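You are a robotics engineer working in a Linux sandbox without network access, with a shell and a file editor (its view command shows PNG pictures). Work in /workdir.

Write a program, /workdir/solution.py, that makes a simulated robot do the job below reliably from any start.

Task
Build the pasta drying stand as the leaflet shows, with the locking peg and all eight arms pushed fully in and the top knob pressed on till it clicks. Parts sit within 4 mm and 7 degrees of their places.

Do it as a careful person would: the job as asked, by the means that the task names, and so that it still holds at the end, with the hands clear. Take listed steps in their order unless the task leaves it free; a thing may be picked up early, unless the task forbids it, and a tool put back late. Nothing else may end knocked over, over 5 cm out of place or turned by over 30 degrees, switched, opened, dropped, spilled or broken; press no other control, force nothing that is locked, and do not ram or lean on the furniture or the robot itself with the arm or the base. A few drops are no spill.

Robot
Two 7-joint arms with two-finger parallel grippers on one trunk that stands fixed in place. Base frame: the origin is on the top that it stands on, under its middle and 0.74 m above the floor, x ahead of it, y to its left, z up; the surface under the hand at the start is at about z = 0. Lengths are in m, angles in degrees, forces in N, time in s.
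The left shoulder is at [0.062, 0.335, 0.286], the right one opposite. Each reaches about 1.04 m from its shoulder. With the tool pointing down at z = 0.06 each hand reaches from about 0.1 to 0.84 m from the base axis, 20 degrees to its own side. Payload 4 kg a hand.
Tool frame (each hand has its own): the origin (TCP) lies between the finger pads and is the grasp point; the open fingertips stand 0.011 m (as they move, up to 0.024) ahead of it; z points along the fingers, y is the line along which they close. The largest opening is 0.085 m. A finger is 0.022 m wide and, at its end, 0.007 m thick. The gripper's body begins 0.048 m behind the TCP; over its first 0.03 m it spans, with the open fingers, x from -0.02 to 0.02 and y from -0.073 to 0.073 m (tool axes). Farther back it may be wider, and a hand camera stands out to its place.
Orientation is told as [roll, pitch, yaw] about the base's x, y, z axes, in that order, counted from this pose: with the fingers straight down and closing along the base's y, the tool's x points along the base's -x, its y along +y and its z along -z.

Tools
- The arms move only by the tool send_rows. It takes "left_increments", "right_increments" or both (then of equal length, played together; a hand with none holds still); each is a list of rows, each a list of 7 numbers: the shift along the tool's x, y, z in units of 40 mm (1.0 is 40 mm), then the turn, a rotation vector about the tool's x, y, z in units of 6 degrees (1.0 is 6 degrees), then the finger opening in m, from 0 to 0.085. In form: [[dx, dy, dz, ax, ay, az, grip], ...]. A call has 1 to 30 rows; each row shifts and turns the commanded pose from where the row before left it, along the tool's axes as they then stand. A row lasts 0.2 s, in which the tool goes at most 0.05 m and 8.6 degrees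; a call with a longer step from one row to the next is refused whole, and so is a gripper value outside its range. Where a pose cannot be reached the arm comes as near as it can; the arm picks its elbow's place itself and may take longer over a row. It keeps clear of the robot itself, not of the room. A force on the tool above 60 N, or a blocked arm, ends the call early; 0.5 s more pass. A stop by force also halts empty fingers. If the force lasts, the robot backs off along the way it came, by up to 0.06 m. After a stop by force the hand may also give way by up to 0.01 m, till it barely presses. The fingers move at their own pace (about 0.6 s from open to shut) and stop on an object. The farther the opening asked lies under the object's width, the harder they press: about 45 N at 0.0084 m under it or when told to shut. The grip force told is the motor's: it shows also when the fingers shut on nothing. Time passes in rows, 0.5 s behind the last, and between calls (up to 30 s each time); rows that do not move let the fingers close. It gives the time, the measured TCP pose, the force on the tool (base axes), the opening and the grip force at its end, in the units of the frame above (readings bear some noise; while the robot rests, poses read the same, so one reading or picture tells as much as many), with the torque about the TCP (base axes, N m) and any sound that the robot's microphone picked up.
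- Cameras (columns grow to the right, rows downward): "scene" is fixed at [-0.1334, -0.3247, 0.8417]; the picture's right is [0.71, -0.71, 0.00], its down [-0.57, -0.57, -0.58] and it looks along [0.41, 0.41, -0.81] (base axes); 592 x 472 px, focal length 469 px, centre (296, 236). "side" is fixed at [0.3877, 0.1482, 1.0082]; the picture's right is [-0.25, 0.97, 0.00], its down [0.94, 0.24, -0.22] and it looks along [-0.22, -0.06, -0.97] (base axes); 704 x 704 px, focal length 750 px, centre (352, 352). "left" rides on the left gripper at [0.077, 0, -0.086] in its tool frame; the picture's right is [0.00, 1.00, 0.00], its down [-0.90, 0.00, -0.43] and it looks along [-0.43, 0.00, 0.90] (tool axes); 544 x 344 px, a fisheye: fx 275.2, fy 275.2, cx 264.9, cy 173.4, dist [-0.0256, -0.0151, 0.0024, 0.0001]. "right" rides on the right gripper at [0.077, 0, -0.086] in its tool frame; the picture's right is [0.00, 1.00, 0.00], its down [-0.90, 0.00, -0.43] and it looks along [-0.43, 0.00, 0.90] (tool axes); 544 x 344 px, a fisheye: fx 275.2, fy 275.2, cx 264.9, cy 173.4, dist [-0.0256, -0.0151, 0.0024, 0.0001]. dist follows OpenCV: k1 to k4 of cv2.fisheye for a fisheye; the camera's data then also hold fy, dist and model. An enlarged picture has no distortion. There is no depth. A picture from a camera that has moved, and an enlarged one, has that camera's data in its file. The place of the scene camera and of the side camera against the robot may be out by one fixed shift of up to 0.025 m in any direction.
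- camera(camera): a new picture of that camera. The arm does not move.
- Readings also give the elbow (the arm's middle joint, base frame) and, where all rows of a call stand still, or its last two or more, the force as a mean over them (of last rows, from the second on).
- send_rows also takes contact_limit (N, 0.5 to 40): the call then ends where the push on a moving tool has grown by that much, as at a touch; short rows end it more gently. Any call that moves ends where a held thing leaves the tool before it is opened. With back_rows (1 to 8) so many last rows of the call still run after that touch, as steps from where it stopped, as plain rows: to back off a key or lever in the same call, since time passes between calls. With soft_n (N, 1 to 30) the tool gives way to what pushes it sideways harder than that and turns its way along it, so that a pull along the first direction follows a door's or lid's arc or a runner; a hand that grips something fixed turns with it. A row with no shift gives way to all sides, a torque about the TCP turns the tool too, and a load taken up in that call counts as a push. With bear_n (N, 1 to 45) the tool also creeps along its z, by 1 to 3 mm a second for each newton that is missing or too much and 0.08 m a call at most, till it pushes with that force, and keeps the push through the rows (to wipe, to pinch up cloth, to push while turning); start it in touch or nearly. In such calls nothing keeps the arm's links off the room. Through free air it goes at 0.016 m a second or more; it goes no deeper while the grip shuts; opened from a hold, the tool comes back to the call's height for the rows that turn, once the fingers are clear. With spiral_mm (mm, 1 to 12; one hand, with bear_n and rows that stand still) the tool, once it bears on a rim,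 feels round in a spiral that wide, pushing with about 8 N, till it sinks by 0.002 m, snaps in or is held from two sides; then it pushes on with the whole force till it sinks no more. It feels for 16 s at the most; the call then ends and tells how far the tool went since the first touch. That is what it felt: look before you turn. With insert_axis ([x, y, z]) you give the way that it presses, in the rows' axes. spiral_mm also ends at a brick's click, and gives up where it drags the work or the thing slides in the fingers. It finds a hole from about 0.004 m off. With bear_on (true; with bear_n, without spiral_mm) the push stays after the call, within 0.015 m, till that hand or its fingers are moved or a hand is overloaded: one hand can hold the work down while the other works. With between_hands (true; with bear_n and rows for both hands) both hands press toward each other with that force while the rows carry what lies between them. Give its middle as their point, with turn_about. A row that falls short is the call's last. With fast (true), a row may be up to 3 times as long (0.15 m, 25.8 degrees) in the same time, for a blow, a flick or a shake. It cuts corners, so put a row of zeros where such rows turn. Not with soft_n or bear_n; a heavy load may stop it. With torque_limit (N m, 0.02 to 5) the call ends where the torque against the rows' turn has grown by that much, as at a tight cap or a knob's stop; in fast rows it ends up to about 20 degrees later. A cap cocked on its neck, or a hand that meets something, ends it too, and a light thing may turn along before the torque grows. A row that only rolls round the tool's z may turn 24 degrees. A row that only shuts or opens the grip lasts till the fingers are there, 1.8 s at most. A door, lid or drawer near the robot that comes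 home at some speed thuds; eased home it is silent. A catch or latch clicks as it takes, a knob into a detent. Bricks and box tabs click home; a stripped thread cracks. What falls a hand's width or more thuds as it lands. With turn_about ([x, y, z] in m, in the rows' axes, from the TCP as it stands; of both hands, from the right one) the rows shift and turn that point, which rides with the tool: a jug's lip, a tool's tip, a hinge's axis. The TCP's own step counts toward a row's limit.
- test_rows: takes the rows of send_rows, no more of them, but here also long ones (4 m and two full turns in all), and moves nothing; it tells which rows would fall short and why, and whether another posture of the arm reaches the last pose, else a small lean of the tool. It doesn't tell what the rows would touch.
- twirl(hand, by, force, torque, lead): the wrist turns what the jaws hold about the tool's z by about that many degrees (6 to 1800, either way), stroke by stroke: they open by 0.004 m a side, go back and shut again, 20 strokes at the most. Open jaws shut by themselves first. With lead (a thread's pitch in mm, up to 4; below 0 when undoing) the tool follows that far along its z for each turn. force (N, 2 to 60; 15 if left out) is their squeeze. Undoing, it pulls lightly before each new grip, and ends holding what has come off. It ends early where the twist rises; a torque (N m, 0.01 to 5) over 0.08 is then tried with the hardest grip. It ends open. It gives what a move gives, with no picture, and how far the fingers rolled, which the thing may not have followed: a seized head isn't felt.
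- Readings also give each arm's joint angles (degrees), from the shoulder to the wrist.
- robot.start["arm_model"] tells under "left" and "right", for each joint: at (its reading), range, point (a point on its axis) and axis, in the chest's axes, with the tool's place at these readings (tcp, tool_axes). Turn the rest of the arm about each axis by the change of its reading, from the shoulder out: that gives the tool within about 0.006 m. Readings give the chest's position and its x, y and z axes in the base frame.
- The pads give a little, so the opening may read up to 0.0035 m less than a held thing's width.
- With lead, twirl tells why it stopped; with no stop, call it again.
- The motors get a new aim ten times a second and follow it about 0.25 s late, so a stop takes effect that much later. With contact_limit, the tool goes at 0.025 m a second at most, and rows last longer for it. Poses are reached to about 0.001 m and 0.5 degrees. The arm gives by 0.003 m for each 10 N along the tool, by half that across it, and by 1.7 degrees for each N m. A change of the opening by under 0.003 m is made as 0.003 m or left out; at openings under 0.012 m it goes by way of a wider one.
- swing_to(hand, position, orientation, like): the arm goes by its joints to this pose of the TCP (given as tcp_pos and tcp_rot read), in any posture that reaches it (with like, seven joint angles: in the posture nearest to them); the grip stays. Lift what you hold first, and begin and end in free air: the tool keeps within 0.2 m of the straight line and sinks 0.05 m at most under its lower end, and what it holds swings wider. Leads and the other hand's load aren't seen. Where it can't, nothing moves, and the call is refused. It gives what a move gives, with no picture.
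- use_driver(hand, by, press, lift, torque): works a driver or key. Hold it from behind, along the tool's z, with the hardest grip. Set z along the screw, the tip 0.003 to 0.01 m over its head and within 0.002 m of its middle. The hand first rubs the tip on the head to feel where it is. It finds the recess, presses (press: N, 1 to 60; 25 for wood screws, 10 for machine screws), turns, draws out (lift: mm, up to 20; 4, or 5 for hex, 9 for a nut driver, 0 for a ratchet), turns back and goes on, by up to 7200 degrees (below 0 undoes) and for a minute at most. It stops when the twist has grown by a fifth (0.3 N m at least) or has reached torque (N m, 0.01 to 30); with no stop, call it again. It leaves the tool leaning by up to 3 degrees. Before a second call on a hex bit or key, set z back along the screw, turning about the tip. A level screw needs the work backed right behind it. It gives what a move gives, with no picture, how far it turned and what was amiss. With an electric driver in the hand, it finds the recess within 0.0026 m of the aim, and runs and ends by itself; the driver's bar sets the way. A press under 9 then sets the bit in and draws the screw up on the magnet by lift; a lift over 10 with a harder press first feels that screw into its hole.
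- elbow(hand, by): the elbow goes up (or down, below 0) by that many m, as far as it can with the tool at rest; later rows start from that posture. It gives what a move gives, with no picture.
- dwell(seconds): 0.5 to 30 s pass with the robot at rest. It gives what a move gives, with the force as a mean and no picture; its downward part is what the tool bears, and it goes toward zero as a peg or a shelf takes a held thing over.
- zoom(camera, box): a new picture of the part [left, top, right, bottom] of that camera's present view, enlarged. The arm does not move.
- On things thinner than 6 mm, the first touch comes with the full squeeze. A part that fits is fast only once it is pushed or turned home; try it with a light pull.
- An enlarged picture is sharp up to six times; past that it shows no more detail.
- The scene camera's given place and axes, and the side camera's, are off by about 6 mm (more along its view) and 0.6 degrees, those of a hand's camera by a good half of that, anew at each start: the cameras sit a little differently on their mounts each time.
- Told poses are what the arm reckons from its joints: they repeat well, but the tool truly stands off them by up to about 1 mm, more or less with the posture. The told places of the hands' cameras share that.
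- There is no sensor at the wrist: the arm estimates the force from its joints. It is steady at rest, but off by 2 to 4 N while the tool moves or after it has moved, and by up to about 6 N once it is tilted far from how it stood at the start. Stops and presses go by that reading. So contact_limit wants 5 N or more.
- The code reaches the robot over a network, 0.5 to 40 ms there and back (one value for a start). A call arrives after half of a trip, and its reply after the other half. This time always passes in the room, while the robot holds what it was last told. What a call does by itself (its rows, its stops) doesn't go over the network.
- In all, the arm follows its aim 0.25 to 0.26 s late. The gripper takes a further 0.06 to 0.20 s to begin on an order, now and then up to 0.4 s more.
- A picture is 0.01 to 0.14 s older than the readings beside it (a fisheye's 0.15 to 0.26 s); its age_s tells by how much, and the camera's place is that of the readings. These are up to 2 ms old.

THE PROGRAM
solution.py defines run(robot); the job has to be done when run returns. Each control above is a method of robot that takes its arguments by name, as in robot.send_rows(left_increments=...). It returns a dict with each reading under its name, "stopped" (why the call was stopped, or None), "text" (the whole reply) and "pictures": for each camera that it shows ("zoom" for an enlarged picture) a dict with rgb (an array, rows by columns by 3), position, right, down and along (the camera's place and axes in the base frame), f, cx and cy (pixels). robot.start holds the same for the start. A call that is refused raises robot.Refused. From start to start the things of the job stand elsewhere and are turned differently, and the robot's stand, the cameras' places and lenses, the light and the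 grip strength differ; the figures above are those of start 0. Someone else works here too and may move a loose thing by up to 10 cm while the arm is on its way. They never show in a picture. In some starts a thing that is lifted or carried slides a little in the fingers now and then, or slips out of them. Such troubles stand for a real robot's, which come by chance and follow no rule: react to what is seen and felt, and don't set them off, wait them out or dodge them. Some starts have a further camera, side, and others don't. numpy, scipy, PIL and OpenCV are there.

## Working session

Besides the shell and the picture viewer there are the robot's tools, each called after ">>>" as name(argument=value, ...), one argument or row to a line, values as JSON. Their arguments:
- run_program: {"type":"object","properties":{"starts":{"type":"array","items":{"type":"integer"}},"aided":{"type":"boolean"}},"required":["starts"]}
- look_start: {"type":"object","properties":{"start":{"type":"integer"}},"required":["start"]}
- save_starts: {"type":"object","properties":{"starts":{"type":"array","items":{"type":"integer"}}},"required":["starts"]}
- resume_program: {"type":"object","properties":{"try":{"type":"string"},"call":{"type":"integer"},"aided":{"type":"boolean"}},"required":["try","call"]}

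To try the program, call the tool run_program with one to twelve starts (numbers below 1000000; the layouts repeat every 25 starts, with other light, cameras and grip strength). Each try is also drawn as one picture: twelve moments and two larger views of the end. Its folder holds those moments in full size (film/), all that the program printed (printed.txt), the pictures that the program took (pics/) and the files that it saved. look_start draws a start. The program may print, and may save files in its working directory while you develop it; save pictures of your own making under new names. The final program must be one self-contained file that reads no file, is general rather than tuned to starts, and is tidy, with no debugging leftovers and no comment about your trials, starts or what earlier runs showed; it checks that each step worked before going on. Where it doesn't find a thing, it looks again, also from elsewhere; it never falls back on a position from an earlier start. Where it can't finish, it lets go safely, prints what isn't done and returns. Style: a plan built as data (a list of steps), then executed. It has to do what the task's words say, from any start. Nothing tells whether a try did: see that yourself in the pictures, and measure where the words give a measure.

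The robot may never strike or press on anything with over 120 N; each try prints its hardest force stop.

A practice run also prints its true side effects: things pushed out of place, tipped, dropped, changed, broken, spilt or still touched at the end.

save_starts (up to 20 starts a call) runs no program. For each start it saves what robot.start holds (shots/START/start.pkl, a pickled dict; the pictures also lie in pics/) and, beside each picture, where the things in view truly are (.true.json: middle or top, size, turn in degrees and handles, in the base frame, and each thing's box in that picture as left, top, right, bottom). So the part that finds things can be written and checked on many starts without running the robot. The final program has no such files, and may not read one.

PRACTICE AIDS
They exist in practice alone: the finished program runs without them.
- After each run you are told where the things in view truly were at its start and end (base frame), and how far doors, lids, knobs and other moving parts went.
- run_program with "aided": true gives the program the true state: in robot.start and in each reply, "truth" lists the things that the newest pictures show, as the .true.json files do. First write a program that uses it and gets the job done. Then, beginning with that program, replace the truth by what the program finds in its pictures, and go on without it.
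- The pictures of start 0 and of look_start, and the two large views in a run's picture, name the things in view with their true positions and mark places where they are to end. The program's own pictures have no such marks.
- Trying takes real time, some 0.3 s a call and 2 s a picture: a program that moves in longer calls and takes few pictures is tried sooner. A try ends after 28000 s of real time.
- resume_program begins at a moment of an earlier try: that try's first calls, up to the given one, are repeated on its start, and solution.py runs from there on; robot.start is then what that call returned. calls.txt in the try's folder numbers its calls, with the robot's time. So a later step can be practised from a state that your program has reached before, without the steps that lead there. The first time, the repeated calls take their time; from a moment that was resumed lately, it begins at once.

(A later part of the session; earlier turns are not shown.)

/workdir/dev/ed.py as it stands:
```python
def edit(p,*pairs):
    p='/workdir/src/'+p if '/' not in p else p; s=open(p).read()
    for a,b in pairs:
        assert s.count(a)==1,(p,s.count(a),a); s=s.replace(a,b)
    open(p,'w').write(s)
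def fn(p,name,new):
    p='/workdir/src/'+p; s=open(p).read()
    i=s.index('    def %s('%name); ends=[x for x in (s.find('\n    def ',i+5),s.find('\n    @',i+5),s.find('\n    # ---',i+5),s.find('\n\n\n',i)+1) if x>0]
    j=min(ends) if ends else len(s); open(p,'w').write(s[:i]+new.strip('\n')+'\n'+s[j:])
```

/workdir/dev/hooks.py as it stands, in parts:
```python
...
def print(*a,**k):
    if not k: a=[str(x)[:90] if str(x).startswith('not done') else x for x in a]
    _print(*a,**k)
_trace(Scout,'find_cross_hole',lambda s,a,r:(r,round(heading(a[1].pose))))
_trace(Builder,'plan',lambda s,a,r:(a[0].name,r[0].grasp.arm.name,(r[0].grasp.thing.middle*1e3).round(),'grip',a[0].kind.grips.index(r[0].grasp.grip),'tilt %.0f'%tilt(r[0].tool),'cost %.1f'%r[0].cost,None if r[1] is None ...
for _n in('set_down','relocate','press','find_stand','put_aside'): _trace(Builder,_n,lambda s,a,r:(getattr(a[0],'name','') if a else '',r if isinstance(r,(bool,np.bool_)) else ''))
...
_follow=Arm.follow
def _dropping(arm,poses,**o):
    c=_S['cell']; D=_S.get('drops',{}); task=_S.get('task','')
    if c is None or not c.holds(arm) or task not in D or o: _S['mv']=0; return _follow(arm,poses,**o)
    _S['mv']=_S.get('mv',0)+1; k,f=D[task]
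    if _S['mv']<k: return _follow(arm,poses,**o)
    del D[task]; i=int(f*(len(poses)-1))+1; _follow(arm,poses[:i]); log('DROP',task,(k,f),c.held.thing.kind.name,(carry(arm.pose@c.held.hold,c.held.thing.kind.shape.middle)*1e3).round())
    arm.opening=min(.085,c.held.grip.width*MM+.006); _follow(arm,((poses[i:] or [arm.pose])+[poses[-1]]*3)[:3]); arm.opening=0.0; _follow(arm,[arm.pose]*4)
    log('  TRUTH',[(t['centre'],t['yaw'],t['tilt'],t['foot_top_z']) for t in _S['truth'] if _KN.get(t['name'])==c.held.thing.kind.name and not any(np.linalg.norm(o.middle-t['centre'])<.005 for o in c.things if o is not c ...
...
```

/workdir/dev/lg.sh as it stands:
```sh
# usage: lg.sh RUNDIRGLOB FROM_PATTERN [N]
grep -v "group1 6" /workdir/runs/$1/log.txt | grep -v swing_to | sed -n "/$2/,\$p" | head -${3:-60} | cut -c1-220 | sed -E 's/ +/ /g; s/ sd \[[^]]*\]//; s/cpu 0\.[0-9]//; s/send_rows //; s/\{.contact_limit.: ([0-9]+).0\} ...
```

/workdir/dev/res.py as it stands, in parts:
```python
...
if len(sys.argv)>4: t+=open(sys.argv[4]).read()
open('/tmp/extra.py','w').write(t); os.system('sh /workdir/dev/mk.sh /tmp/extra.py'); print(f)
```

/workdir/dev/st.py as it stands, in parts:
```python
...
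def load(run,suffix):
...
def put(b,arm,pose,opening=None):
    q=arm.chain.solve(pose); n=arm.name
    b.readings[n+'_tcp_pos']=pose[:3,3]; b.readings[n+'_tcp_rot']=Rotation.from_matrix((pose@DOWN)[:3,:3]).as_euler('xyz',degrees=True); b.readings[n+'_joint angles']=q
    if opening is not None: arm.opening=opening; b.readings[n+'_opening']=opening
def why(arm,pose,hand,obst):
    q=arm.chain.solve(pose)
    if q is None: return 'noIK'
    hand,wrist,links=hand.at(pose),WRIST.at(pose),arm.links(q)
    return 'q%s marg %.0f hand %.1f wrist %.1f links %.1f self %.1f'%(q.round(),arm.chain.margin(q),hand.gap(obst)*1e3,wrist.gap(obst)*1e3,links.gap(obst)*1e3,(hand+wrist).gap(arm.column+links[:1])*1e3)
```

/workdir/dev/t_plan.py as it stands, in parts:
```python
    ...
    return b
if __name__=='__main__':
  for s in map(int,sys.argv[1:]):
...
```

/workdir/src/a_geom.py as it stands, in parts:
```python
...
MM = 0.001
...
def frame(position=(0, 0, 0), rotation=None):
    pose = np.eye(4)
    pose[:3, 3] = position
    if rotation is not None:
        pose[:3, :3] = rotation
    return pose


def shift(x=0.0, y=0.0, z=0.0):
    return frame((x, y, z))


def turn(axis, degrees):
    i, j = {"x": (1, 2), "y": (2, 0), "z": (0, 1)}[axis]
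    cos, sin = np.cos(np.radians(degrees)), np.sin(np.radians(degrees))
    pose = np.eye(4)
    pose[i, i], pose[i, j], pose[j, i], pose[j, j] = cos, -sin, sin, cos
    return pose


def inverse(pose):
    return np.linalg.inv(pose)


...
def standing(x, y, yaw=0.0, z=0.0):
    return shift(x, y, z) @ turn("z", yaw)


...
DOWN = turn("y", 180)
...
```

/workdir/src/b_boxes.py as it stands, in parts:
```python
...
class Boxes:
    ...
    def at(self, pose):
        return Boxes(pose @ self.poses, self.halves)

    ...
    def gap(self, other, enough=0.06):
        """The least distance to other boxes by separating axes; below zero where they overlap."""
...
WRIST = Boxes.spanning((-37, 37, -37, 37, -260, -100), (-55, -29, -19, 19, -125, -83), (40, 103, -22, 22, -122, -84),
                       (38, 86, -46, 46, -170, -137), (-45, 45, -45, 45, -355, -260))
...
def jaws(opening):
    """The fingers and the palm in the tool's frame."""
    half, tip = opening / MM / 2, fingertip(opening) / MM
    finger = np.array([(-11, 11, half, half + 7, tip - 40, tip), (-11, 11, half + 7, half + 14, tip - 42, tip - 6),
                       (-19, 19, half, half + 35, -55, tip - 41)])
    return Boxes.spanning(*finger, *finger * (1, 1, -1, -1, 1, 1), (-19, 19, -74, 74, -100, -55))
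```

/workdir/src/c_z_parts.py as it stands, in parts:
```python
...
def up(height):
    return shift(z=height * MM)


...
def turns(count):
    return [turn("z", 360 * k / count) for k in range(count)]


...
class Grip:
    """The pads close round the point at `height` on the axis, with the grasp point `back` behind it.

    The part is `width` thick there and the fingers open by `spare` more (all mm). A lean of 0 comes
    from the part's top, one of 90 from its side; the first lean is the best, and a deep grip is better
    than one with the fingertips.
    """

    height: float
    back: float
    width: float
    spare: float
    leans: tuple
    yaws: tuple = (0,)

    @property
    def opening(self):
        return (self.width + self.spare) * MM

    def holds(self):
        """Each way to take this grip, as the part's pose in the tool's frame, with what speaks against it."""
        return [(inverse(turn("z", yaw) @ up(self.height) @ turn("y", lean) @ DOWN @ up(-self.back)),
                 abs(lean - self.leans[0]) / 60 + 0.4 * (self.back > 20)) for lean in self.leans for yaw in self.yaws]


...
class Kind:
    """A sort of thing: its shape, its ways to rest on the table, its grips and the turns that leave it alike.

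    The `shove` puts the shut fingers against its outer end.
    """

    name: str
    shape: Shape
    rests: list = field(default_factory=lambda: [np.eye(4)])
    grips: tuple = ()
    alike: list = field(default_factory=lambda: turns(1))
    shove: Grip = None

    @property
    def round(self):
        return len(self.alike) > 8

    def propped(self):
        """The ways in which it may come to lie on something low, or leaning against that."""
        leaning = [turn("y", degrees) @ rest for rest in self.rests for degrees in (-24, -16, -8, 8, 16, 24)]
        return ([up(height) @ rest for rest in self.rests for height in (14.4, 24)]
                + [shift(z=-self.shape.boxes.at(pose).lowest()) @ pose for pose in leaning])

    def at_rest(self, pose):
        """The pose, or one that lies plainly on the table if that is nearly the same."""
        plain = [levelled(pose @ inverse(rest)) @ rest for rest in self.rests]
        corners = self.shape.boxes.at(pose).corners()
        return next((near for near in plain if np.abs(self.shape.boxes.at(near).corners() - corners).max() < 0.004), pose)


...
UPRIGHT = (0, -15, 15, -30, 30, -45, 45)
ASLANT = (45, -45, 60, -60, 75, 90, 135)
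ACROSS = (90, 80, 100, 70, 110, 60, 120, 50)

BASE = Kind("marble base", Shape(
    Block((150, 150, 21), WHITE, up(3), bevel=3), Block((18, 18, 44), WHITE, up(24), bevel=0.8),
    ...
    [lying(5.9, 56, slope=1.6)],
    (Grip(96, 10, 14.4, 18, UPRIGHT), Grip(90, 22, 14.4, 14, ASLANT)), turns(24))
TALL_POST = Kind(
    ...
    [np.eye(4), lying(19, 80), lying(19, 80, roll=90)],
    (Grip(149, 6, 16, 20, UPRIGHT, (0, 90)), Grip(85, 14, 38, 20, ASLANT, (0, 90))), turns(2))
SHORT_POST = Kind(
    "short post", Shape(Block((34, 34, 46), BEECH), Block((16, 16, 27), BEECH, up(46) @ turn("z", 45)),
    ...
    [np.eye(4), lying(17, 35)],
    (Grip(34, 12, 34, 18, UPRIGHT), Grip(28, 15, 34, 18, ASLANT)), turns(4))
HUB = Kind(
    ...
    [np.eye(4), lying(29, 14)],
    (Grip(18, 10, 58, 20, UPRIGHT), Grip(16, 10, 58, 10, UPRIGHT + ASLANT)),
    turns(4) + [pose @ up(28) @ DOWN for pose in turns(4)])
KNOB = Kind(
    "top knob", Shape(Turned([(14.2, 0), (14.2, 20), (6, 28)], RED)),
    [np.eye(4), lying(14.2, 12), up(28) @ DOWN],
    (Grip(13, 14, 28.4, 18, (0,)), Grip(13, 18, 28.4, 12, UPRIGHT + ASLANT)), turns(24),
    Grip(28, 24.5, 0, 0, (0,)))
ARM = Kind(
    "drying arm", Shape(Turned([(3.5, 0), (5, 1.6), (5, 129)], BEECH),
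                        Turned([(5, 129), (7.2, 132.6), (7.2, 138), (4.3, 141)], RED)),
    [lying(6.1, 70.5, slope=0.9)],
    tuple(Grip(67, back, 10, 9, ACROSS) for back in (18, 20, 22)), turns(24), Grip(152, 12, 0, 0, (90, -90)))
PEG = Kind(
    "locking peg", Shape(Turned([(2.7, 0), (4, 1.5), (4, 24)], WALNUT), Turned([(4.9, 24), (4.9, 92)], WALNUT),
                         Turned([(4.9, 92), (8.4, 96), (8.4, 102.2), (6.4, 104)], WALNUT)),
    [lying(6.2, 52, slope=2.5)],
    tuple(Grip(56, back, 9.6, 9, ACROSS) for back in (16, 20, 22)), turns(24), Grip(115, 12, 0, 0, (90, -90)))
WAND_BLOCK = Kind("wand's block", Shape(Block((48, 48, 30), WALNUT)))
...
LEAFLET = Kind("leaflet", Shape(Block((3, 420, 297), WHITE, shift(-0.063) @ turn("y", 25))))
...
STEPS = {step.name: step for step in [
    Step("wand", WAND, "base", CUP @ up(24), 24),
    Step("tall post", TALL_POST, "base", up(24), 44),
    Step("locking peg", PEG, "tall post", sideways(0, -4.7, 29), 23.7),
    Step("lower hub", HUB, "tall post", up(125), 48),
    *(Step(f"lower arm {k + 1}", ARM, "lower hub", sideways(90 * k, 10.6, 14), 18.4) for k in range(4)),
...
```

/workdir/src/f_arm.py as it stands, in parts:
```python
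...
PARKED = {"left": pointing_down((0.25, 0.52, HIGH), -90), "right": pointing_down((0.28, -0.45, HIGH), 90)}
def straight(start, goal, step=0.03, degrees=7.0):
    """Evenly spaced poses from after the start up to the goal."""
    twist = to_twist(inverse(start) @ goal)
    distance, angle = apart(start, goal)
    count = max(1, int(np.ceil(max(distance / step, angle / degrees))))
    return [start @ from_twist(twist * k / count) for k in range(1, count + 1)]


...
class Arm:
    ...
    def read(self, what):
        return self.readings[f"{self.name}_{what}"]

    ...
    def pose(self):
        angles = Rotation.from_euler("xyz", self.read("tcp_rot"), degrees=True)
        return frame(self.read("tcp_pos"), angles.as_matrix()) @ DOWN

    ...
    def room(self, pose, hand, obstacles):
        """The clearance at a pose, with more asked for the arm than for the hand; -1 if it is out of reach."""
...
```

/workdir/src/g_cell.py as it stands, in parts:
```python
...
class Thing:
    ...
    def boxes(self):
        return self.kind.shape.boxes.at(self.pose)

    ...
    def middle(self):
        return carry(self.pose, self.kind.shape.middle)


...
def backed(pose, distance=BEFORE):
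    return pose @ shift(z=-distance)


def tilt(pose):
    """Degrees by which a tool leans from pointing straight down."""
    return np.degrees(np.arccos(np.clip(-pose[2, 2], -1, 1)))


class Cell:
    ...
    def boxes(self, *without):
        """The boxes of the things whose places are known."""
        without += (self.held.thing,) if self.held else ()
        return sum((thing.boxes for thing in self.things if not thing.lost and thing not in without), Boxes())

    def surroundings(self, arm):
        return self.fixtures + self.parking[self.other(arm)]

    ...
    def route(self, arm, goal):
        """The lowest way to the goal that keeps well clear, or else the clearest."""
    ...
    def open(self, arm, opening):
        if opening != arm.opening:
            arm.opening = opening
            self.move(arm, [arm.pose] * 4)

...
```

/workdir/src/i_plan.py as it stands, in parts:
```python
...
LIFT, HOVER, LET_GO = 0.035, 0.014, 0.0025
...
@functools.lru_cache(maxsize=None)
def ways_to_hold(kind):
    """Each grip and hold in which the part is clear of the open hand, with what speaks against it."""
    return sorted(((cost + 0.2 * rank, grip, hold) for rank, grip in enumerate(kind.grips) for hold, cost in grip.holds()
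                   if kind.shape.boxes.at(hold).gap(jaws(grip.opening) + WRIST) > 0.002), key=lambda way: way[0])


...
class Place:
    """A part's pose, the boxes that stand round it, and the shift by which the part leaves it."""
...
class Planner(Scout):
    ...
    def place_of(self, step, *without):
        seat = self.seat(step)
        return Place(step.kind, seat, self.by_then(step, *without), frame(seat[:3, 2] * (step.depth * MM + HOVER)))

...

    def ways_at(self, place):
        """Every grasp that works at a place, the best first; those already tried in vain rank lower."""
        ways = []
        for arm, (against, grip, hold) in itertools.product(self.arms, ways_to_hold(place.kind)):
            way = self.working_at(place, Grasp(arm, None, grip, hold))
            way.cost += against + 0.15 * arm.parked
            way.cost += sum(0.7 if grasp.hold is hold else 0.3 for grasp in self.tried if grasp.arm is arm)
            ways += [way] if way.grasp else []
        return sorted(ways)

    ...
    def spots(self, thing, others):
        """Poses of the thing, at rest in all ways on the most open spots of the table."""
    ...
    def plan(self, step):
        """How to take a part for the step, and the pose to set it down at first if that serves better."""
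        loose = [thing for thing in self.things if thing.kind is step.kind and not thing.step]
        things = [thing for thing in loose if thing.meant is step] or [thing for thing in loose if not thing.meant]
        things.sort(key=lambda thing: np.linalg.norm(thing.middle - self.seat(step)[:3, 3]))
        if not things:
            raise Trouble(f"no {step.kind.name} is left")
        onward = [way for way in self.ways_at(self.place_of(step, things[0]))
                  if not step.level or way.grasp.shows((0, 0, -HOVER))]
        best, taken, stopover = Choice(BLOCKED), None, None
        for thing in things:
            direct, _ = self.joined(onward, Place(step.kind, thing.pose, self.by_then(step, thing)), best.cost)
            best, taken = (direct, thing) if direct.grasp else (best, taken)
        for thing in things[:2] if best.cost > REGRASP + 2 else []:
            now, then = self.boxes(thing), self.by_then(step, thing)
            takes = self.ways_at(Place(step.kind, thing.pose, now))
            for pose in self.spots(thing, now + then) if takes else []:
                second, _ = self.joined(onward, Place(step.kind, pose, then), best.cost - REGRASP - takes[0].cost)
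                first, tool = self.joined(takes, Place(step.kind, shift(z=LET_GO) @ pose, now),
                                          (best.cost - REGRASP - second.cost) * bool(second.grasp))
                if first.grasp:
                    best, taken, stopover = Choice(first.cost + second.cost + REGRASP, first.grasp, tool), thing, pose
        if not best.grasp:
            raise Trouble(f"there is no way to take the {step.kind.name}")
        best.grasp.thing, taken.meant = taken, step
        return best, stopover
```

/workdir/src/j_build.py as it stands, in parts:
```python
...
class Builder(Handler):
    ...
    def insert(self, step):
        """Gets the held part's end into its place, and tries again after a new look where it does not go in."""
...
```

View /workdir/runs/024_start5/film.png

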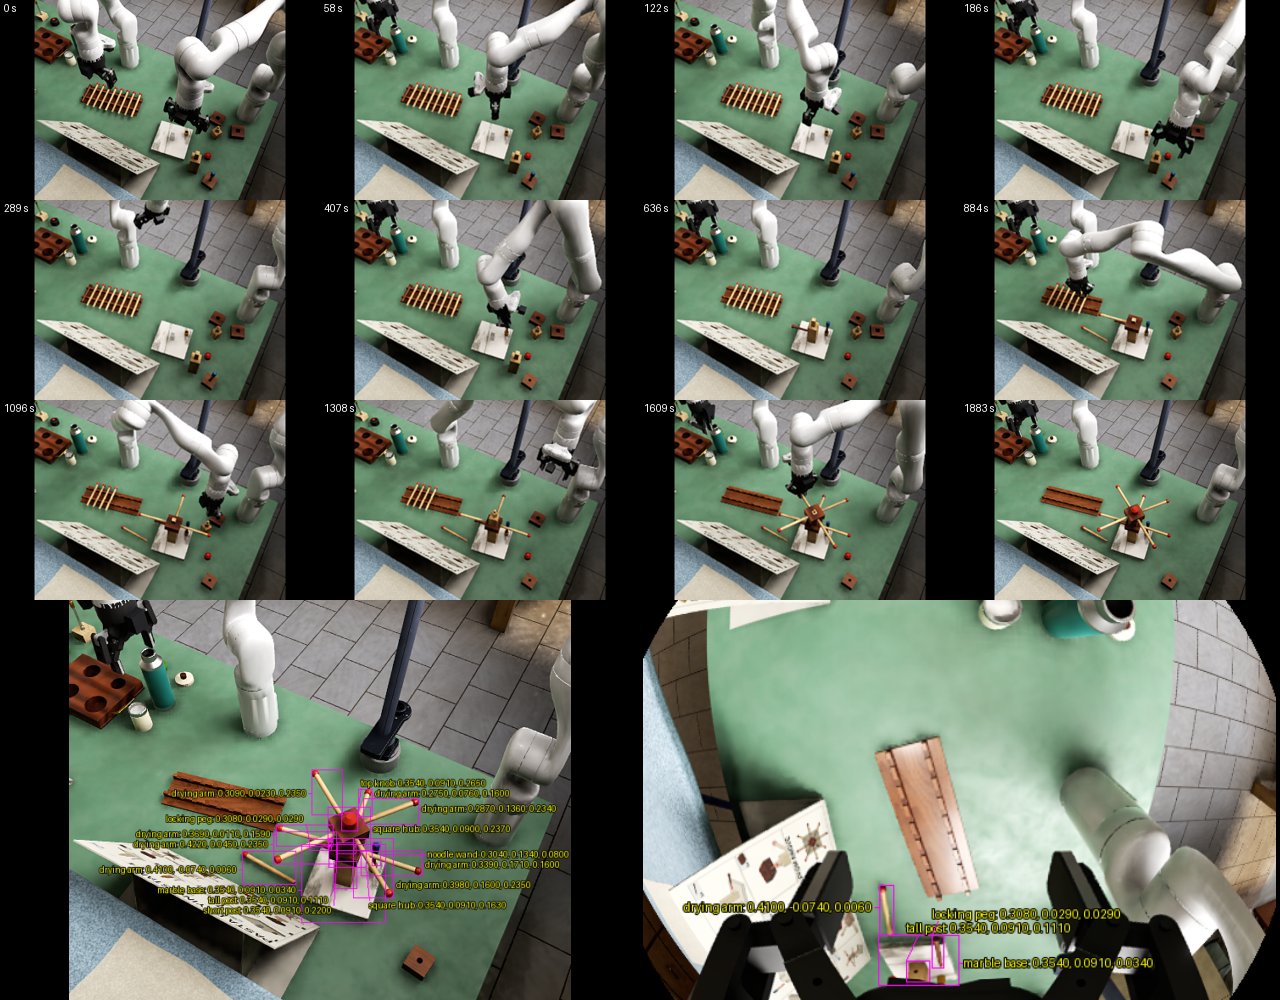

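```bash
cd /workdir && sh dev/lg.sh 024_start4 "===== fit the lower hub" 8; python3 - <<'E'
import pickle,numpy as np
f=open('/workdir/runs/024_start4/replies.pkl','rb'); pickle.load(f); n=0; last=None
while n<206:
    name,kw,r=pickle.load(f); n+=1
    if isinstance(r,str) or not r.get('truth') or n<190: continue
    h=[t['centre'] for t in r['truth'] if t['name']=='square hub']
    print(n,name,h,r['left_tcp_pos'],r['right_tcp_pos'])
E
cat > /tmp/c.py <<'E'
import sys; sys.path.insert(0,'/workdir/dev')
from st import *
def case(run,suffix,step,pose,pick=lambda b,k:[t for t in b.things if t.kind is k and not t.step][0]):
    b=load(run,suffix); s=STEPS[step]; t=pick(b,s.kind); t.pose=pose; t.meant=s
    for a in b.arms: put(b,a,PARKED[a.name])
    return b,s,t
def near(b,k,p): return min([t for t in b.things if t.kind is k and not t.step],key=lambda t:np.linalg.norm(t.middle[:2]-p))
CASES=lambda:[case('024_start4','fit_top_knob','top knob',standing(.186,.2,y)@KNOB.rests[1]) for y in (156,-24)]+[
 case('024_start5','fit_locking_peg','locking peg',standing(.336,.033,-78,.024)@PEG.rests[0]),
 case('024_start5','fit_lower_arm_2','lower arm 2',standing(.41,-.074,-91)@ARM.rests[0],lambda b,k:near(b,k,(.29,-.175)))]
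if __name__=='__main__':
  for b,s,t in CASES():
    now=b.boxes(t); t0=time.time(); takes=b.ways_at(Place(s.kind,t.pose,now)); onward=b.ways_at(b.place_of(s,t))
    print(s.name,'takes',len(takes),[(w.grasp.arm.name,round(w.cost,1),round(tilt(w.tool))) for w in takes[:6]],'onward',len(onward),'spots',len(b.spots(t,now)),'leaflet',[x.pose[:3,3] for x in b.things if x.kind is LEAFLET])
    try: c,st=b.plan(s); print('  plan',c.cost,st is not None)
    except Trouble as e: print('  ',e)
    for arm in b.arms:
      for against,grip,hold in ways_to_hold(s.kind)[:30:5]:
        tool=min((t.pose@k@inverse(hold) for k in s.kind.alike),key=tilt)
        print('    ',arm.name,grip.back,round(tilt(tool)),why(arm,tool,jaws(grip.opening),now+b.surroundings(arm)))
E
python3 /tmp/c.py
```

```text
199 ===== fit the lower hub
199 plan ('lower hub', 'right', ([172., 231., 14.]), 'grip', 0, 'tilt 0', 'cost 0.4', None) cpu 1.0
204 hub 1 sup 0.09 d [-1.1 4.9 0.1] [-0. 0. -0.5] err [-11.1 -66.9 0.1] tilt 0
204 TROUBLE the hub is not where it was
215 whereabouts [[180.0, 303.0, 14.0], [182.0, 290.0, 29.0], [182.0, 300.0, 29.0], [73.0, 213.0, 38.0], [195.0, 305.0, 29.0]] cpu 10.8
217 hub 1 sup 0.73 d [1.1 -0.5 0.2] [0.3 -0.4 0.5] err [0.1 -1. 0.2] tilt 0
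221 hub 2 sup 0.73 d [1. -0.4 0.3] [0.2 -0.3 0.4] err [-0. -0.9 0.3] tilt 0
221 relocate ('', '') cpu 12.7
190 send_rows [[0.172, 0.231, 0.014], [0.069, 0.213, 0.014]] [0.3065, 0.0275, 0.1324] [0.2799, -0.4499, 0.3605]
191 send_rows [[0.172, 0.231, 0.014], [0.069, 0.213, 0.014]] [0.3247, -0.0354, 0.0854] [0.28, -0.4498, 0.3605]
192 send_rows [[0.172, 0.231, 0.014], [0.069, 0.213, 0.014]] [0.3247, -0.0365, 0.0709] [0.2799, -0.4499, 0.3604]
193 send_rows [[0.172, 0.231, 0.014], [0.069, 0.213, 0.014]] [0.3248, -0.0351, 0.0559] [0.2799, -0.4499, 0.3605]
194 send_rows [[0.172, 0.231, 0.014], [0.069, 0.213, 0.014]] [0.3204, -0.0226, 0.0648] [0.2799, -0.4499, 0.3605]
195 send_rows [[0.172, 0.231, 0.014], [0.069, 0.213, 0.014]] [0.3236, -0.0349, 0.1155] [0.2799, -0.4499, 0.3604]
196 send_rows [[0.172, 0.231, 0.014], [0.069, 0.213, 0.014]] [0.3051, 0.0165, 0.1618] [0.2799, -0.4499, 0.3604]
top knob takes 0 [] onward 13 spots 108 leaflet [array([ 0.48, -0.04, -0.  ])]
   there is no way to take the top knob
     left 14 90 q[-180.  100.    0.  131.   35.   45.  154.] marg -5 hand -4.8 wrist -40.8 links -35.0 self -37.1
     left 18 60 q[174.  87.   0. 158. 108.  27. -93.] marg -13 hand 2.6 wrist -24.0 links 60.0 self -43.4
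     left 18 30 noIK
     right 14 90 noIK
     right 18 60 q[102.  78.   0.  50.  45.  95.  40.] marg 22 hand -9.0 wrist -43.4 links -77.8 self 60.0
     right 18 30 q[92. 59.  0. 72. 29. 66. 48.] marg 51 hand 5.1 wrist -46.0 links -54.0 self 60.0
top knob takes 0 [] onward 13 spots 108 leaflet [array([ 0.48, -0.04, -0.  ])]
   there is no way to take the top knob
     left 14 90 q[ 32.  86.   0.  80.  -8. 104. 178.] marg 13 hand -29.0 wrist -46.8 links -115.2 self 60.0
     left 18 60 q[ 32.  62.   0. 102.  -7.  75.  -2.] marg 42 hand -19.0 wrist -46.7 links -11.8 self 60.0
     left 18 30 q[ 35.  41.   0. 127.  -8.  42.  -4.] marg 18 hand -11.6 wrist -44.3 links 17.9 self 60.0
     right 14 90 q[ 43.  90.   0.  59. -70. 101. 152.] marg 16 hand -29.0 wrist -46.8 links -110.1 self 60.0
     right 18 60 q[ 47.  69.   0.  78. -58.  75. -33.] marg 42 hand -19.0 wrist -46.7 links -30.6 self 60.0
     right 18 30 q[ 59.  53.   0.  87. -39.  51. -55.] marg 41 hand -11.6 wrist -44.3 links 10.1 self 60.0
locking peg takes 0 [] onward 30 spots 46 leaflet [array([ 0.54, -0.11,  0.  ])]
   there is no way to take the locking peg
     left 16 2 q[ 46.  35.   0. 115.  -3.  27.  34.] marg 17 hand -1.9 wrist -8.4 links 60.0 self 60.0
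     left 16 22 q[  35.   34.    0.  133. -101.   15.  142.] marg 5 hand -24.3 wrist -22.6 links 60.0 self 60.0
     left 20 18 q[53. 44.  0. 96.  9. 56. 19.] marg 46 hand -0.5 wrist 16.5 links 60.0 self 60.0
     left 22 2 q[ 46.  34.   0. 115.  -3.  28.  34.] marg 18 hand 4.1 wrist -8.4 links 60.0 self 60.0
     left 22 22 q[ 35.  32.   0. 133. -98.  15. 139.] marg 5 hand -26.6 wrist -16.6 links 60.0 self 60.0
     right 16 2 q[  54.   40.    0.  102.    3.   39. -134.] marg 29 hand -1.9 wrist -8.4 links 60.0 self 60.0
     right 16 22 q[  62.   50.    0.   86.   16.   63. -150.] marg 53 hand -24.3 wrist -22.6 links 60.0 self 60.0
     right 20 18 q[ 41.  37.   0. 116. -40.  24. -83.] marg 14 hand -0.5 wrist 16.5 links 60.0 self 60.0
     right 22 2 q[  54.   40.    0.  102.    3.   40. -134.] marg 30 hand 4.1 wrist -8.4 links 60.0 self 60.0
     right 22 22 q[  62.   50.    0.   85.   16.   64. -150.] marg 53 hand -26.6 wrist -16.6 links 60.0 self 60.0
lower arm 2 takes 0 [] onward 39 spots 34 leaflet [array([ 0.54, -0.11,  0.  ])]
   there is no way to take the drying arm
     left 18 1 q[48. 48.  0. 89. -1. 42. 43.] marg 32 hand -0.2 wrist -17.4 links 60.0 self 60.0
     left 18 21 q[ 39.  45.   0. 106. -46.  23.  94.] marg 13 hand -3.5 wrist -12.7 links 60.0 self 60.0
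     left 20 19 q[55. 59.  0. 67. 12. 70. 30.] marg 47 hand -1.4 wrist 6.4 links 60.0 self 60.0
     left 22 1 q[48. 48.  0. 89. -1. 42. 43.] marg 32 hand 3.8 wrist -17.4 links 60.0 self 60.0
     left 22 21 q[ 39.  44.   0. 106. -45.  23.  93.] marg 13 hand 0.2 wrist -12.7 links 60.0 self 60.0
     right 18 1 q[  37.   41.    0.  108.    1.   32. -129.] marg 22 hand -0.2 wrist -17.4 links 60.0 self 60.0
     right 18 21 q[  47.   50.    0.   92.   17.   55. -150.] marg 45 hand -3.5 wrist -12.7 links 60.0 self 60.0
     right 20 19 q[ 23.  39.   0. 120. -55.  21. -63.] marg 11 hand -1.4 wrist 6.4 links 60.0 self 60.0
     right 22 1 q[  37.   41.    0.  108.    1.   32. -129.] marg 22 hand 3.8 wrist -17.4 links 60.0 self 60.0
     right 22 21 q[  47.   49.    0.   92.   17.   56. -149.] marg 46 hand 0.2 wrist -12.7 links 60.0 self 60.0Traceback (most recent call last):
  File "<stdin>", line 7, in <module>
KeyError: 'left_tcp_pos'
```

```bash
cd /workdir/dev && python3 - <<'E'
import pickle,numpy as np
f=open('/workdir/runs/024_start4/replies.pkl','rb'); pickle.load(f); n=0
while n<204:
    name,kw,r=pickle.load(f); n+=1
    if isinstance(r,str) or not r.get('truth') or n<199 or 'left_tcp_pos' not in r: continue
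    print(n,name,[t['centre'] for t in r['truth'] if t['name']=='square hub'],r['left_tcp_pos'],r['right_tcp_pos'])
from ed import *
edit('c_z_parts.py',
('''    leans: tuple
    yaws: tuple = (0,)
''','''    leans: tuple
    yaws: tuple = (0,)
    roll: float = 0
'''),
('''    from the part's top, one of 90 from its side; the first lean is the best, and a deep grip is better
    than one with the fingertips.
''','''    from the part's top, one of 90 from its side; the first lean is the best, and a deep grip is better
    than one with the fingertips. A roll of 90 makes the fingers close along the axis.
'''),
('''        return [(inverse(turn("z", yaw) @ up(self.height) @ turn("y", lean) @ DOWN @ up(-self.back)),
                 abs(lean - self.leans[0]) / 60 + 0.4 * (self.back > 20)) for lean in self.leans for yaw in self.yaws]
''','''        tool = DOWN @ up(-self.back) @ turn("z", self.roll)
        return [(inverse(turn("z", yaw) @ up(self.height) @ turn("y", lean) @ tool),
                 min(abs(lean - self.leans[0]) / 60, 1.5) + 0.4 * (self.back > 20))
                for lean in self.leans for yaw in self.yaws]


def tip_grips(heights, width):
    """Grips on a lying rod in which the lower corners of the fingertips reach just below its axis."""
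    return tuple(Grip(height, 24.3 + 11 * np.tan(slant) - 4.2 / np.cos(slant), width, 9,
                      (90 - np.degrees(slant), 90 + np.degrees(slant)))
                 for slant in np.radians((45, 30, 15, 5, 55)) for height in heights)
'''),
('''    The `shove` puts the shut fingers against its outer end.
''','''    The `spares` are grips that only serve to get it out of an awkward place, and the `shove` puts the
    shut fingers against its outer end.
'''),
('''    grips: tuple = ()
''','''    grips: tuple = ()
    spares: tuple = ()
'''),
('''ACROSS = (90, 80, 100, 70, 110, 60, 120, 50)
''','''ACROSS = (90, 80, 100, 70, 110, 60, 120, 50)
ANY_LEAN = (*range(90, 271, 15), *range(-75, 90, 15))
'''),
('''    (Grip(96, 10, 14.4, 18, UPRIGHT), Grip(90, 22, 14.4, 14, ASLANT)), turns(24))''',
 '''    (Grip(96, 10, 14.4, 18, UPRIGHT), *tip_grips([88], 14.4)), tip_grips((20, 40, 60), 10), turns(24))'''),
('''    (Grip(149, 6, 16, 20, UPRIGHT, (0, 90)), Grip(85, 14, 38, 20, ASLANT, (0, 90))), turns(2))''',
 '''    (Grip(149, 6, 16, 20, UPRIGHT, (0, 90)), Grip(85, 14, 38, 20, ASLANT, (0, 90))),
    tuple(Grip(height, 20, 38, 10, ANY_LEAN, (0, 90)) for height in (45, 75, 105)), turns(2))'''),
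('''    (Grip(34, 12, 34, 18, UPRIGHT), Grip(28, 15, 34, 18, ASLANT)), turns(4))''',
 '''    (Grip(34, 12, 34, 18, UPRIGHT), Grip(28, 15, 34, 18, ASLANT)), (Grip(28, 20, 34, 10, ANY_LEAN),), turns(4))'''),
('''    (Grip(18, 10, 58, 20, UPRIGHT), Grip(16, 10, 58, 10, UPRIGHT + ASLANT)),
''','''    (Grip(18, 10, 58, 20, UPRIGHT), Grip(16, 10, 58, 10, UPRIGHT + ASLANT)), (Grip(18, 16, 58, 8, ANY_LEAN),),
'''),
('''    (Grip(13, 14, 28.4, 18, (0,)), Grip(13, 18, 28.4, 12, UPRIGHT + ASLANT)), turns(24),
    Grip(28, 24.5, 0, 0, (0,)))''','''    (Grip(13, 14, 28.4, 18, (0,)), Grip(13, 18, 28.4, 12, UPRIGHT + ASLANT)),
    (Grip(12, 20, 28.4, 9, ANY_LEAN), Grip(14, 18, 28, 10, (90,), roll=90)), turns(24), Grip(28, 24.5, 0, 0, (0,)))'''),
('''    tuple(Grip(67, back, 10, 9, ACROSS) for back in (18, 20, 22)), turns(24), Grip(152, 12, 0, 0, (90, -90)))''',
 '''    tuple(Grip(67, back, 10, 9, ACROSS) for back in (18, 20, 22)), tip_grips((20, 45, 70, 90, 112), 10),
    turns(24), Grip(152, 12, 0, 0, (90, -90)))'''),
('''    tuple(Grip(56, back, 9.6, 9, ACROSS) for back in (16, 20, 22)), turns(24), Grip(115, 12, 0, 0, (90, -90)))''',
 '''    tuple(Grip(56, back, 9.6, 9, ACROSS) for back in (16, 20, 22)), tip_grips((42, 60, 76), 9.6),
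    turns(24), Grip(115, 12, 0, 0, (90, -90)))'''))
edit('i_plan.py',
('''def ways_to_hold(kind):
    """Each grip and hold in which the part is clear of the open hand, with what speaks against it."""
    return sorted(((cost + 0.2 * rank, grip, hold) for rank, grip in enumerate(kind.grips) for hold, cost in grip.holds()
                   if kind.shape.boxes.at(hold).gap(jaws(grip.opening) + WRIST) > 0.002), key=lambda way: way[0])
''','''def ways_to_hold(kind, spares):
    """Each grip and hold in which the part is clear of the open hand, with what speaks against it."""
    ranked = [(0.2 * rank, grip) for rank, grip in enumerate(kind.grips)] + [(2, grip) for grip in kind.spares * spares]
    return [(rank + cost, grip, hold) for rank, grip in ranked for hold, cost in grip.holds()
            if kind.shape.boxes.at(hold).gap(jaws(grip.opening) + WRIST) > 0.002]
'''),
('def ways_at(self, place):','def ways_at(self, place, spares=False):'),
('ways_to_hold(place.kind)):','ways_to_hold(place.kind, spares)):'),
('takes = self.ways_at(Place(step.kind, thing.pose, now))','takes = self.ways_at(Place(step.kind, thing.pose, now), spares=True)'))
edit('/workdir/dev/hooks.py',("'grip',a[0].kind.grips.index(r[0].grasp.grip)","'grip',(a[0].kind.grips+a[0].kind.spares).index(r[0].grasp.grip)"),
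 ("_follow(arm,((poses[i:] or [arm.pose])+[poses[-1]]*3)[:3])","_follow(arm,(straight(arm.pose,poses[min(i+1,len(poses)-1)],.02)*1+[None]*0)[:3]); _follow(arm,[arm.pose]*2)"))
E
cat > /tmp/c2.py <<'E'
exec(open('/tmp/c.py').read().split("if __name__")[0])
for b,s,t in CASES():
    now=b.boxes(t); t0=time.time(); takes=b.ways_at(Place(s.kind,t.pose,now),True)
    print(s.name,'takes',len(takes),[(w.grasp.arm.name,round(w.cost,1),round(tilt(w.tool)),w.grasp.grip.height) for w in takes[:5]])
    try:
        c,st=b.plan(s); print('  plan %.1f'%c.cost,st is not None,'%.0f s'%(time.time()-t0))
        a=c.grasp.arm; a.opening=c.grasp.grip.opening; b.readings[a.name+'_opening']=a.opening; print('  route',len(b.route(a,backed(c.tool))))
    except Trouble as e: print('  ',e)
E
python3 /tmp/c2.py
```

```text
200 send_rows [[0.172, 0.231, 0.014], [0.069, 0.213, 0.014]] [0.3052, 0.0165, 0.1617] [0.2799, -0.4499, 0.3604]
201 send_rows [[0.172, 0.231, 0.014], [0.069, 0.213, 0.014]] [0.2509, 0.5205, 0.3605] [0.28, -0.4498, 0.3604]
202 send_rows [[0.172, 0.231, 0.014], [0.069, 0.213, 0.014]] [0.2513, 0.5202, 0.3603] [0.2222, 0.2315, 0.1157]
203 send_rows [[0.181, 0.303, 0.014], [0.069, 0.213, 0.014]] [0.2513, 0.5202, 0.3603] [0.1717, 0.2314, 0.0886]
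top knob takes 0 []
   there is no way to take the top knob
top knob takes 0 []
   there is no way to take the top knob
locking peg takes 14 [('left', np.float64(2.8), 12, 76), ('left', np.float64(3.1), 12, 60), ('right', np.float64(3.2), 12, 76), ('left', np.float64(3.3), 2, 76), ('right', np.float64(3.3), 2, 76)]
  plan 7.9 True 13 s
  route 28
lower arm 2 takes 13 [('left', np.float64(3.1), 4, 112), ('left', np.float64(3.2), 14, 112), ('left', np.float64(3.3), 14, 90), ('right', np.float64(3.7), 4, 112), ('right', np.float64(3.9), 29, 112)]
  plan 8.3 True 13 s
  route 29
```

```bash
cd /workdir && cat > /tmp/c3.py <<'E'
exec(open('/tmp/c.py').read().split("if __name__")[0])
b,s,t=CASES()[0]; now=b.boxes(t); R=[]
print([(x.kind.name,(x.middle*1e3).round()) for x in b.things if np.linalg.norm(x.middle[:2]-t.middle[:2])<.15])
for arm in b.arms:
  ob=now+b.surroundings(arm)
  for against,grip,hold in ways_to_hold(s.kind,True):
    for k in s.kind.alike:
        tool=t.pose@k@inverse(hold)
        if tilt(tool)<70:
            rs=[arm.room(p,jaws(o),ob) for p,o in ((tool,grip.opening),(shift(z=LIFT)@tool,grip.width*MM),(backed(tool),grip.opening))]
            R.append((min(rs),rs,arm,grip,tool,ob))
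for m,rs,arm,grip,tool,ob in sorted(R,key=lambda r:-r[0])[:10]:
    print(np.array(rs)*1e3,arm.name,grip.back,grip.roll,round(tilt(tool)),'toward',round(np.degrees(np.arctan2(-tool[1,2],-tool[0,2]))),why(arm,tool,jaws(grip.opening),ob))
E
python3 /tmp/c3.py
```

```text
[('drying arm', array([207., 114., 236.])), ('drying arm', array([314., 155., 236.])), ('drying arm', array([205.,  52., 163.])), ('drying arm', array([252., 156., 163.])), ('noodle wand', array([224., 115.,  81.])), ('top knob', array([184., 201.,  14.]))]
[ -6.99 -10.35  -8.94] left 20 0 52 toward 3 q[  17.   55.    0.  114.  -17.   62. -145.] marg 31 hand -7.0 wrist 11.8 links 32.6 self 60.0
[ -6.99 -10.35  -8.94] right 20 0 52 toward 3 q[ 54.  75.   0.  50. -38.  93. 100.] marg 24 hand -7.0 wrist 11.8 links 21.1 self 60.0
[ -8.67 -11.71  -6.42] left 18 0 52 toward 3 q[  17.   55.    0.  115.  -17.   62. -145.] marg 30 hand -8.7 wrist 11.8 links 34.4 self 60.0
[ -8.67 -11.71  -6.42] right 18 0 52 toward 3 q[ 55.  75.   0.  50. -39.  93. 101.] marg 24 hand -8.7 wrist 11.8 links 20.4 self 60.0
[-13.11   3.83  16.89] left 20 0 60 toward 66 q[-29.  63.   0. 136. -47.  46. -74.] marg 9 hand -13.1 wrist 42.2 links 60.0 self 15.8
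[-13.11   4.66  16.89] left 20 0 60 toward 66 q[-29.  63.   0. 136. -47.  46. 106.] marg 9 hand -13.1 wrist 42.2 links 60.0 self 59.9
[ -0.89  -9.64 -13.53] right 20 0 21 toward -160 q[88. 46.  0. 98. 37. 34. 35.] marg 24 hand 2.4 wrist 5.1 links 5.1 self 60.0
[ -1.05  -8.67 -13.7 ] right 18 0 21 toward -160 q[88. 47.  0. 97. 37. 33. 35.] marg 23 hand 0.6 wrist 6.1 links 5.0 self 60.0
[-14.08  -5.92  -9.17] left 20 0 60 toward 11 q[  10.   61.    0.  111.  -20.   68. -128.] marg 34 hand -14.1 wrist 15.6 links 29.0 self 60.0
[-15.17   2.21  14.83] left 18 0 60 toward 66 q[-29.  63.   0. 136. -47.  46. -74.] marg 9 hand -15.2 wrist 41.2 links 60.0 self 14.2
```

```bash
cd /workdir && cat > /tmp/c3.py <<'E'
exec(open('/tmp/c.py').read().split("if __name__")[0])
b,s,t=CASES()[0]; now=b.boxes(t); R=[]
for arm in b.arms:
  ob=now+b.surroundings(arm)
  for roll in (90,-90):
    grip=Grip(14, 18, 28, 10, (90,), roll=roll); hold=grip.holds()[0][0]
    for k in s.kind.alike:
        tool=t.pose@k@inverse(hold)
        if tilt(tool)<50 and -tool[1,2]>-.01:
            rs=[arm.room(p,jaws(o),ob) for p,o in ((tool,grip.opening),(shift(z=LIFT)@tool,grip.width*MM),(backed(tool),grip.opening))]
            print(np.array(rs)*1e3,arm.name,roll,round(tilt(tool)),'toward',round(np.degrees(np.arctan2(-tool[1,2],-tool[0,2]))),why(arm,tool,jaws(grip.opening),ob))
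# any tool attitude at all?
best=[]
for arm in b.arms:
  ob=now+b.surroundings(arm)
  for az in range(0,360,15):
    for tl in (10,20,30,40,50):
      for roll in range(0,360,30):
        tool=frame(t.middle)@turn('z',az)@turn('y',tl)@DOWN@turn('z',roll)@up(-20)
        r=min(arm.room(p,jaws(o),ob) for p,o in ((tool,.038),(shift(z=LIFT)@tool,.028),(backed(tool),.038)))
        if r>0: best.append((round(r*1e3,1),arm.name,az,tl,roll,round(np.degrees(np.arccos(abs(tool[:3,1]@t.pose[:3,2]))))))
print(sorted(best)[::-1][:20])
E
python3 /tmp/c3.py
```

```text
[-1000. -1000. -1000.] left 90 0 toward -159 q[  46.   29.    0.  155.   -0.   -4. -112.] marg -14 hand 9.7 wrist -11.4 links 60.0 self 7.3
[-1000. -1000. -1000.] left 90 15 toward 66 q[  18.   33.    0.  159. -123.   18.   41.] marg -14 hand 7.0 wrist -11.4 links 60.0 self -5.4
[-1000. -1000. -1000.] left 90 30 toward 66 q[ -6.  42.   0. 155. -91.  26.  35.] marg -10 hand 4.8 wrist -3.1 links 60.0 self 8.3
[-1000.   -1000.      29.13] left 90 45 toward 66 q[-21.  52.   0. 146. -63.  34.  24.] marg -1 hand 3.2 wrist 13.5 links 60.0 self 27.7
[-1000. -1000. -1000.] left -90 0 toward -159 q[ 46.  29.   0. 155.  -0.  -4.  68.] marg -14 hand 9.7 wrist -11.4 links 60.0 self 7.3
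[-1000. -1000. -1000.] left -90 15 toward 66 q[  18.   33.    0.  159. -123.   18. -139.] marg -14 hand 7.0 wrist -11.4 links 60.0 self -5.4
[-1000. -1000. -1000.] left -90 30 toward 66 q[  -6.   42.    0.  155.  -91.   26. -145.] marg -10 hand 4.8 wrist -3.1 links 60.0 self 8.3
[-1000.   -1000.      20.45] left -90 45 toward 66 q[ -21.   52.    0.  146.  -63.   34. -156.] marg -1 hand 3.2 wrist 3.6 links 60.0 self 27.7
[-17.41  -9.99 -20.46] right 90 0 toward -159 q[ 77.  49.   0.  85.   0.  46. -11.] marg 36 hand 9.7 wrist -11.4 links 45.5 self 60.0
[-17.41 -14.81 -23.32] right 90 15 toward 66 q[75. 60.  0. 63. -2. 72. -8.] marg 43 hand 7.0 wrist -11.4 links 59.4 self 60.0
[   -9.12   -12.8  -1000.  ] right 90 30 toward 66 q[ 74.  75.   0.  32.  -4. 102.  -8.] marg 12 hand 4.8 wrist -3.1 links 60.0 self 60.0
[-1000. -1000. -1000.] right 90 45 toward 66 noIK
[-17.41 -16.35 -20.46] right -90 0 toward -159 q[ 77.  49.   0.  85.   0.  46. 169.] marg 36 hand 9.7 wrist -11.4 links 45.6 self 60.0
[-17.41 -14.81 -23.32] right -90 15 toward 66 q[ 75.  60.   0.  63.  -2.  72. 172.] marg 43 hand 7.0 wrist -11.4 links 59.5 self 60.0
[   -9.12   -12.8  -1000.  ] right -90 30 toward 66 q[ 74.  75.   0.  32.  -4. 102. 172.] marg 12 hand 4.8 wrist -3.1 links 60.0 self 60.0
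[-1000. -1000. -1000.] right -90 45 toward 66 noIK
[(np.float64(0.6), 'right', 165, 10, 300, 23)]
```

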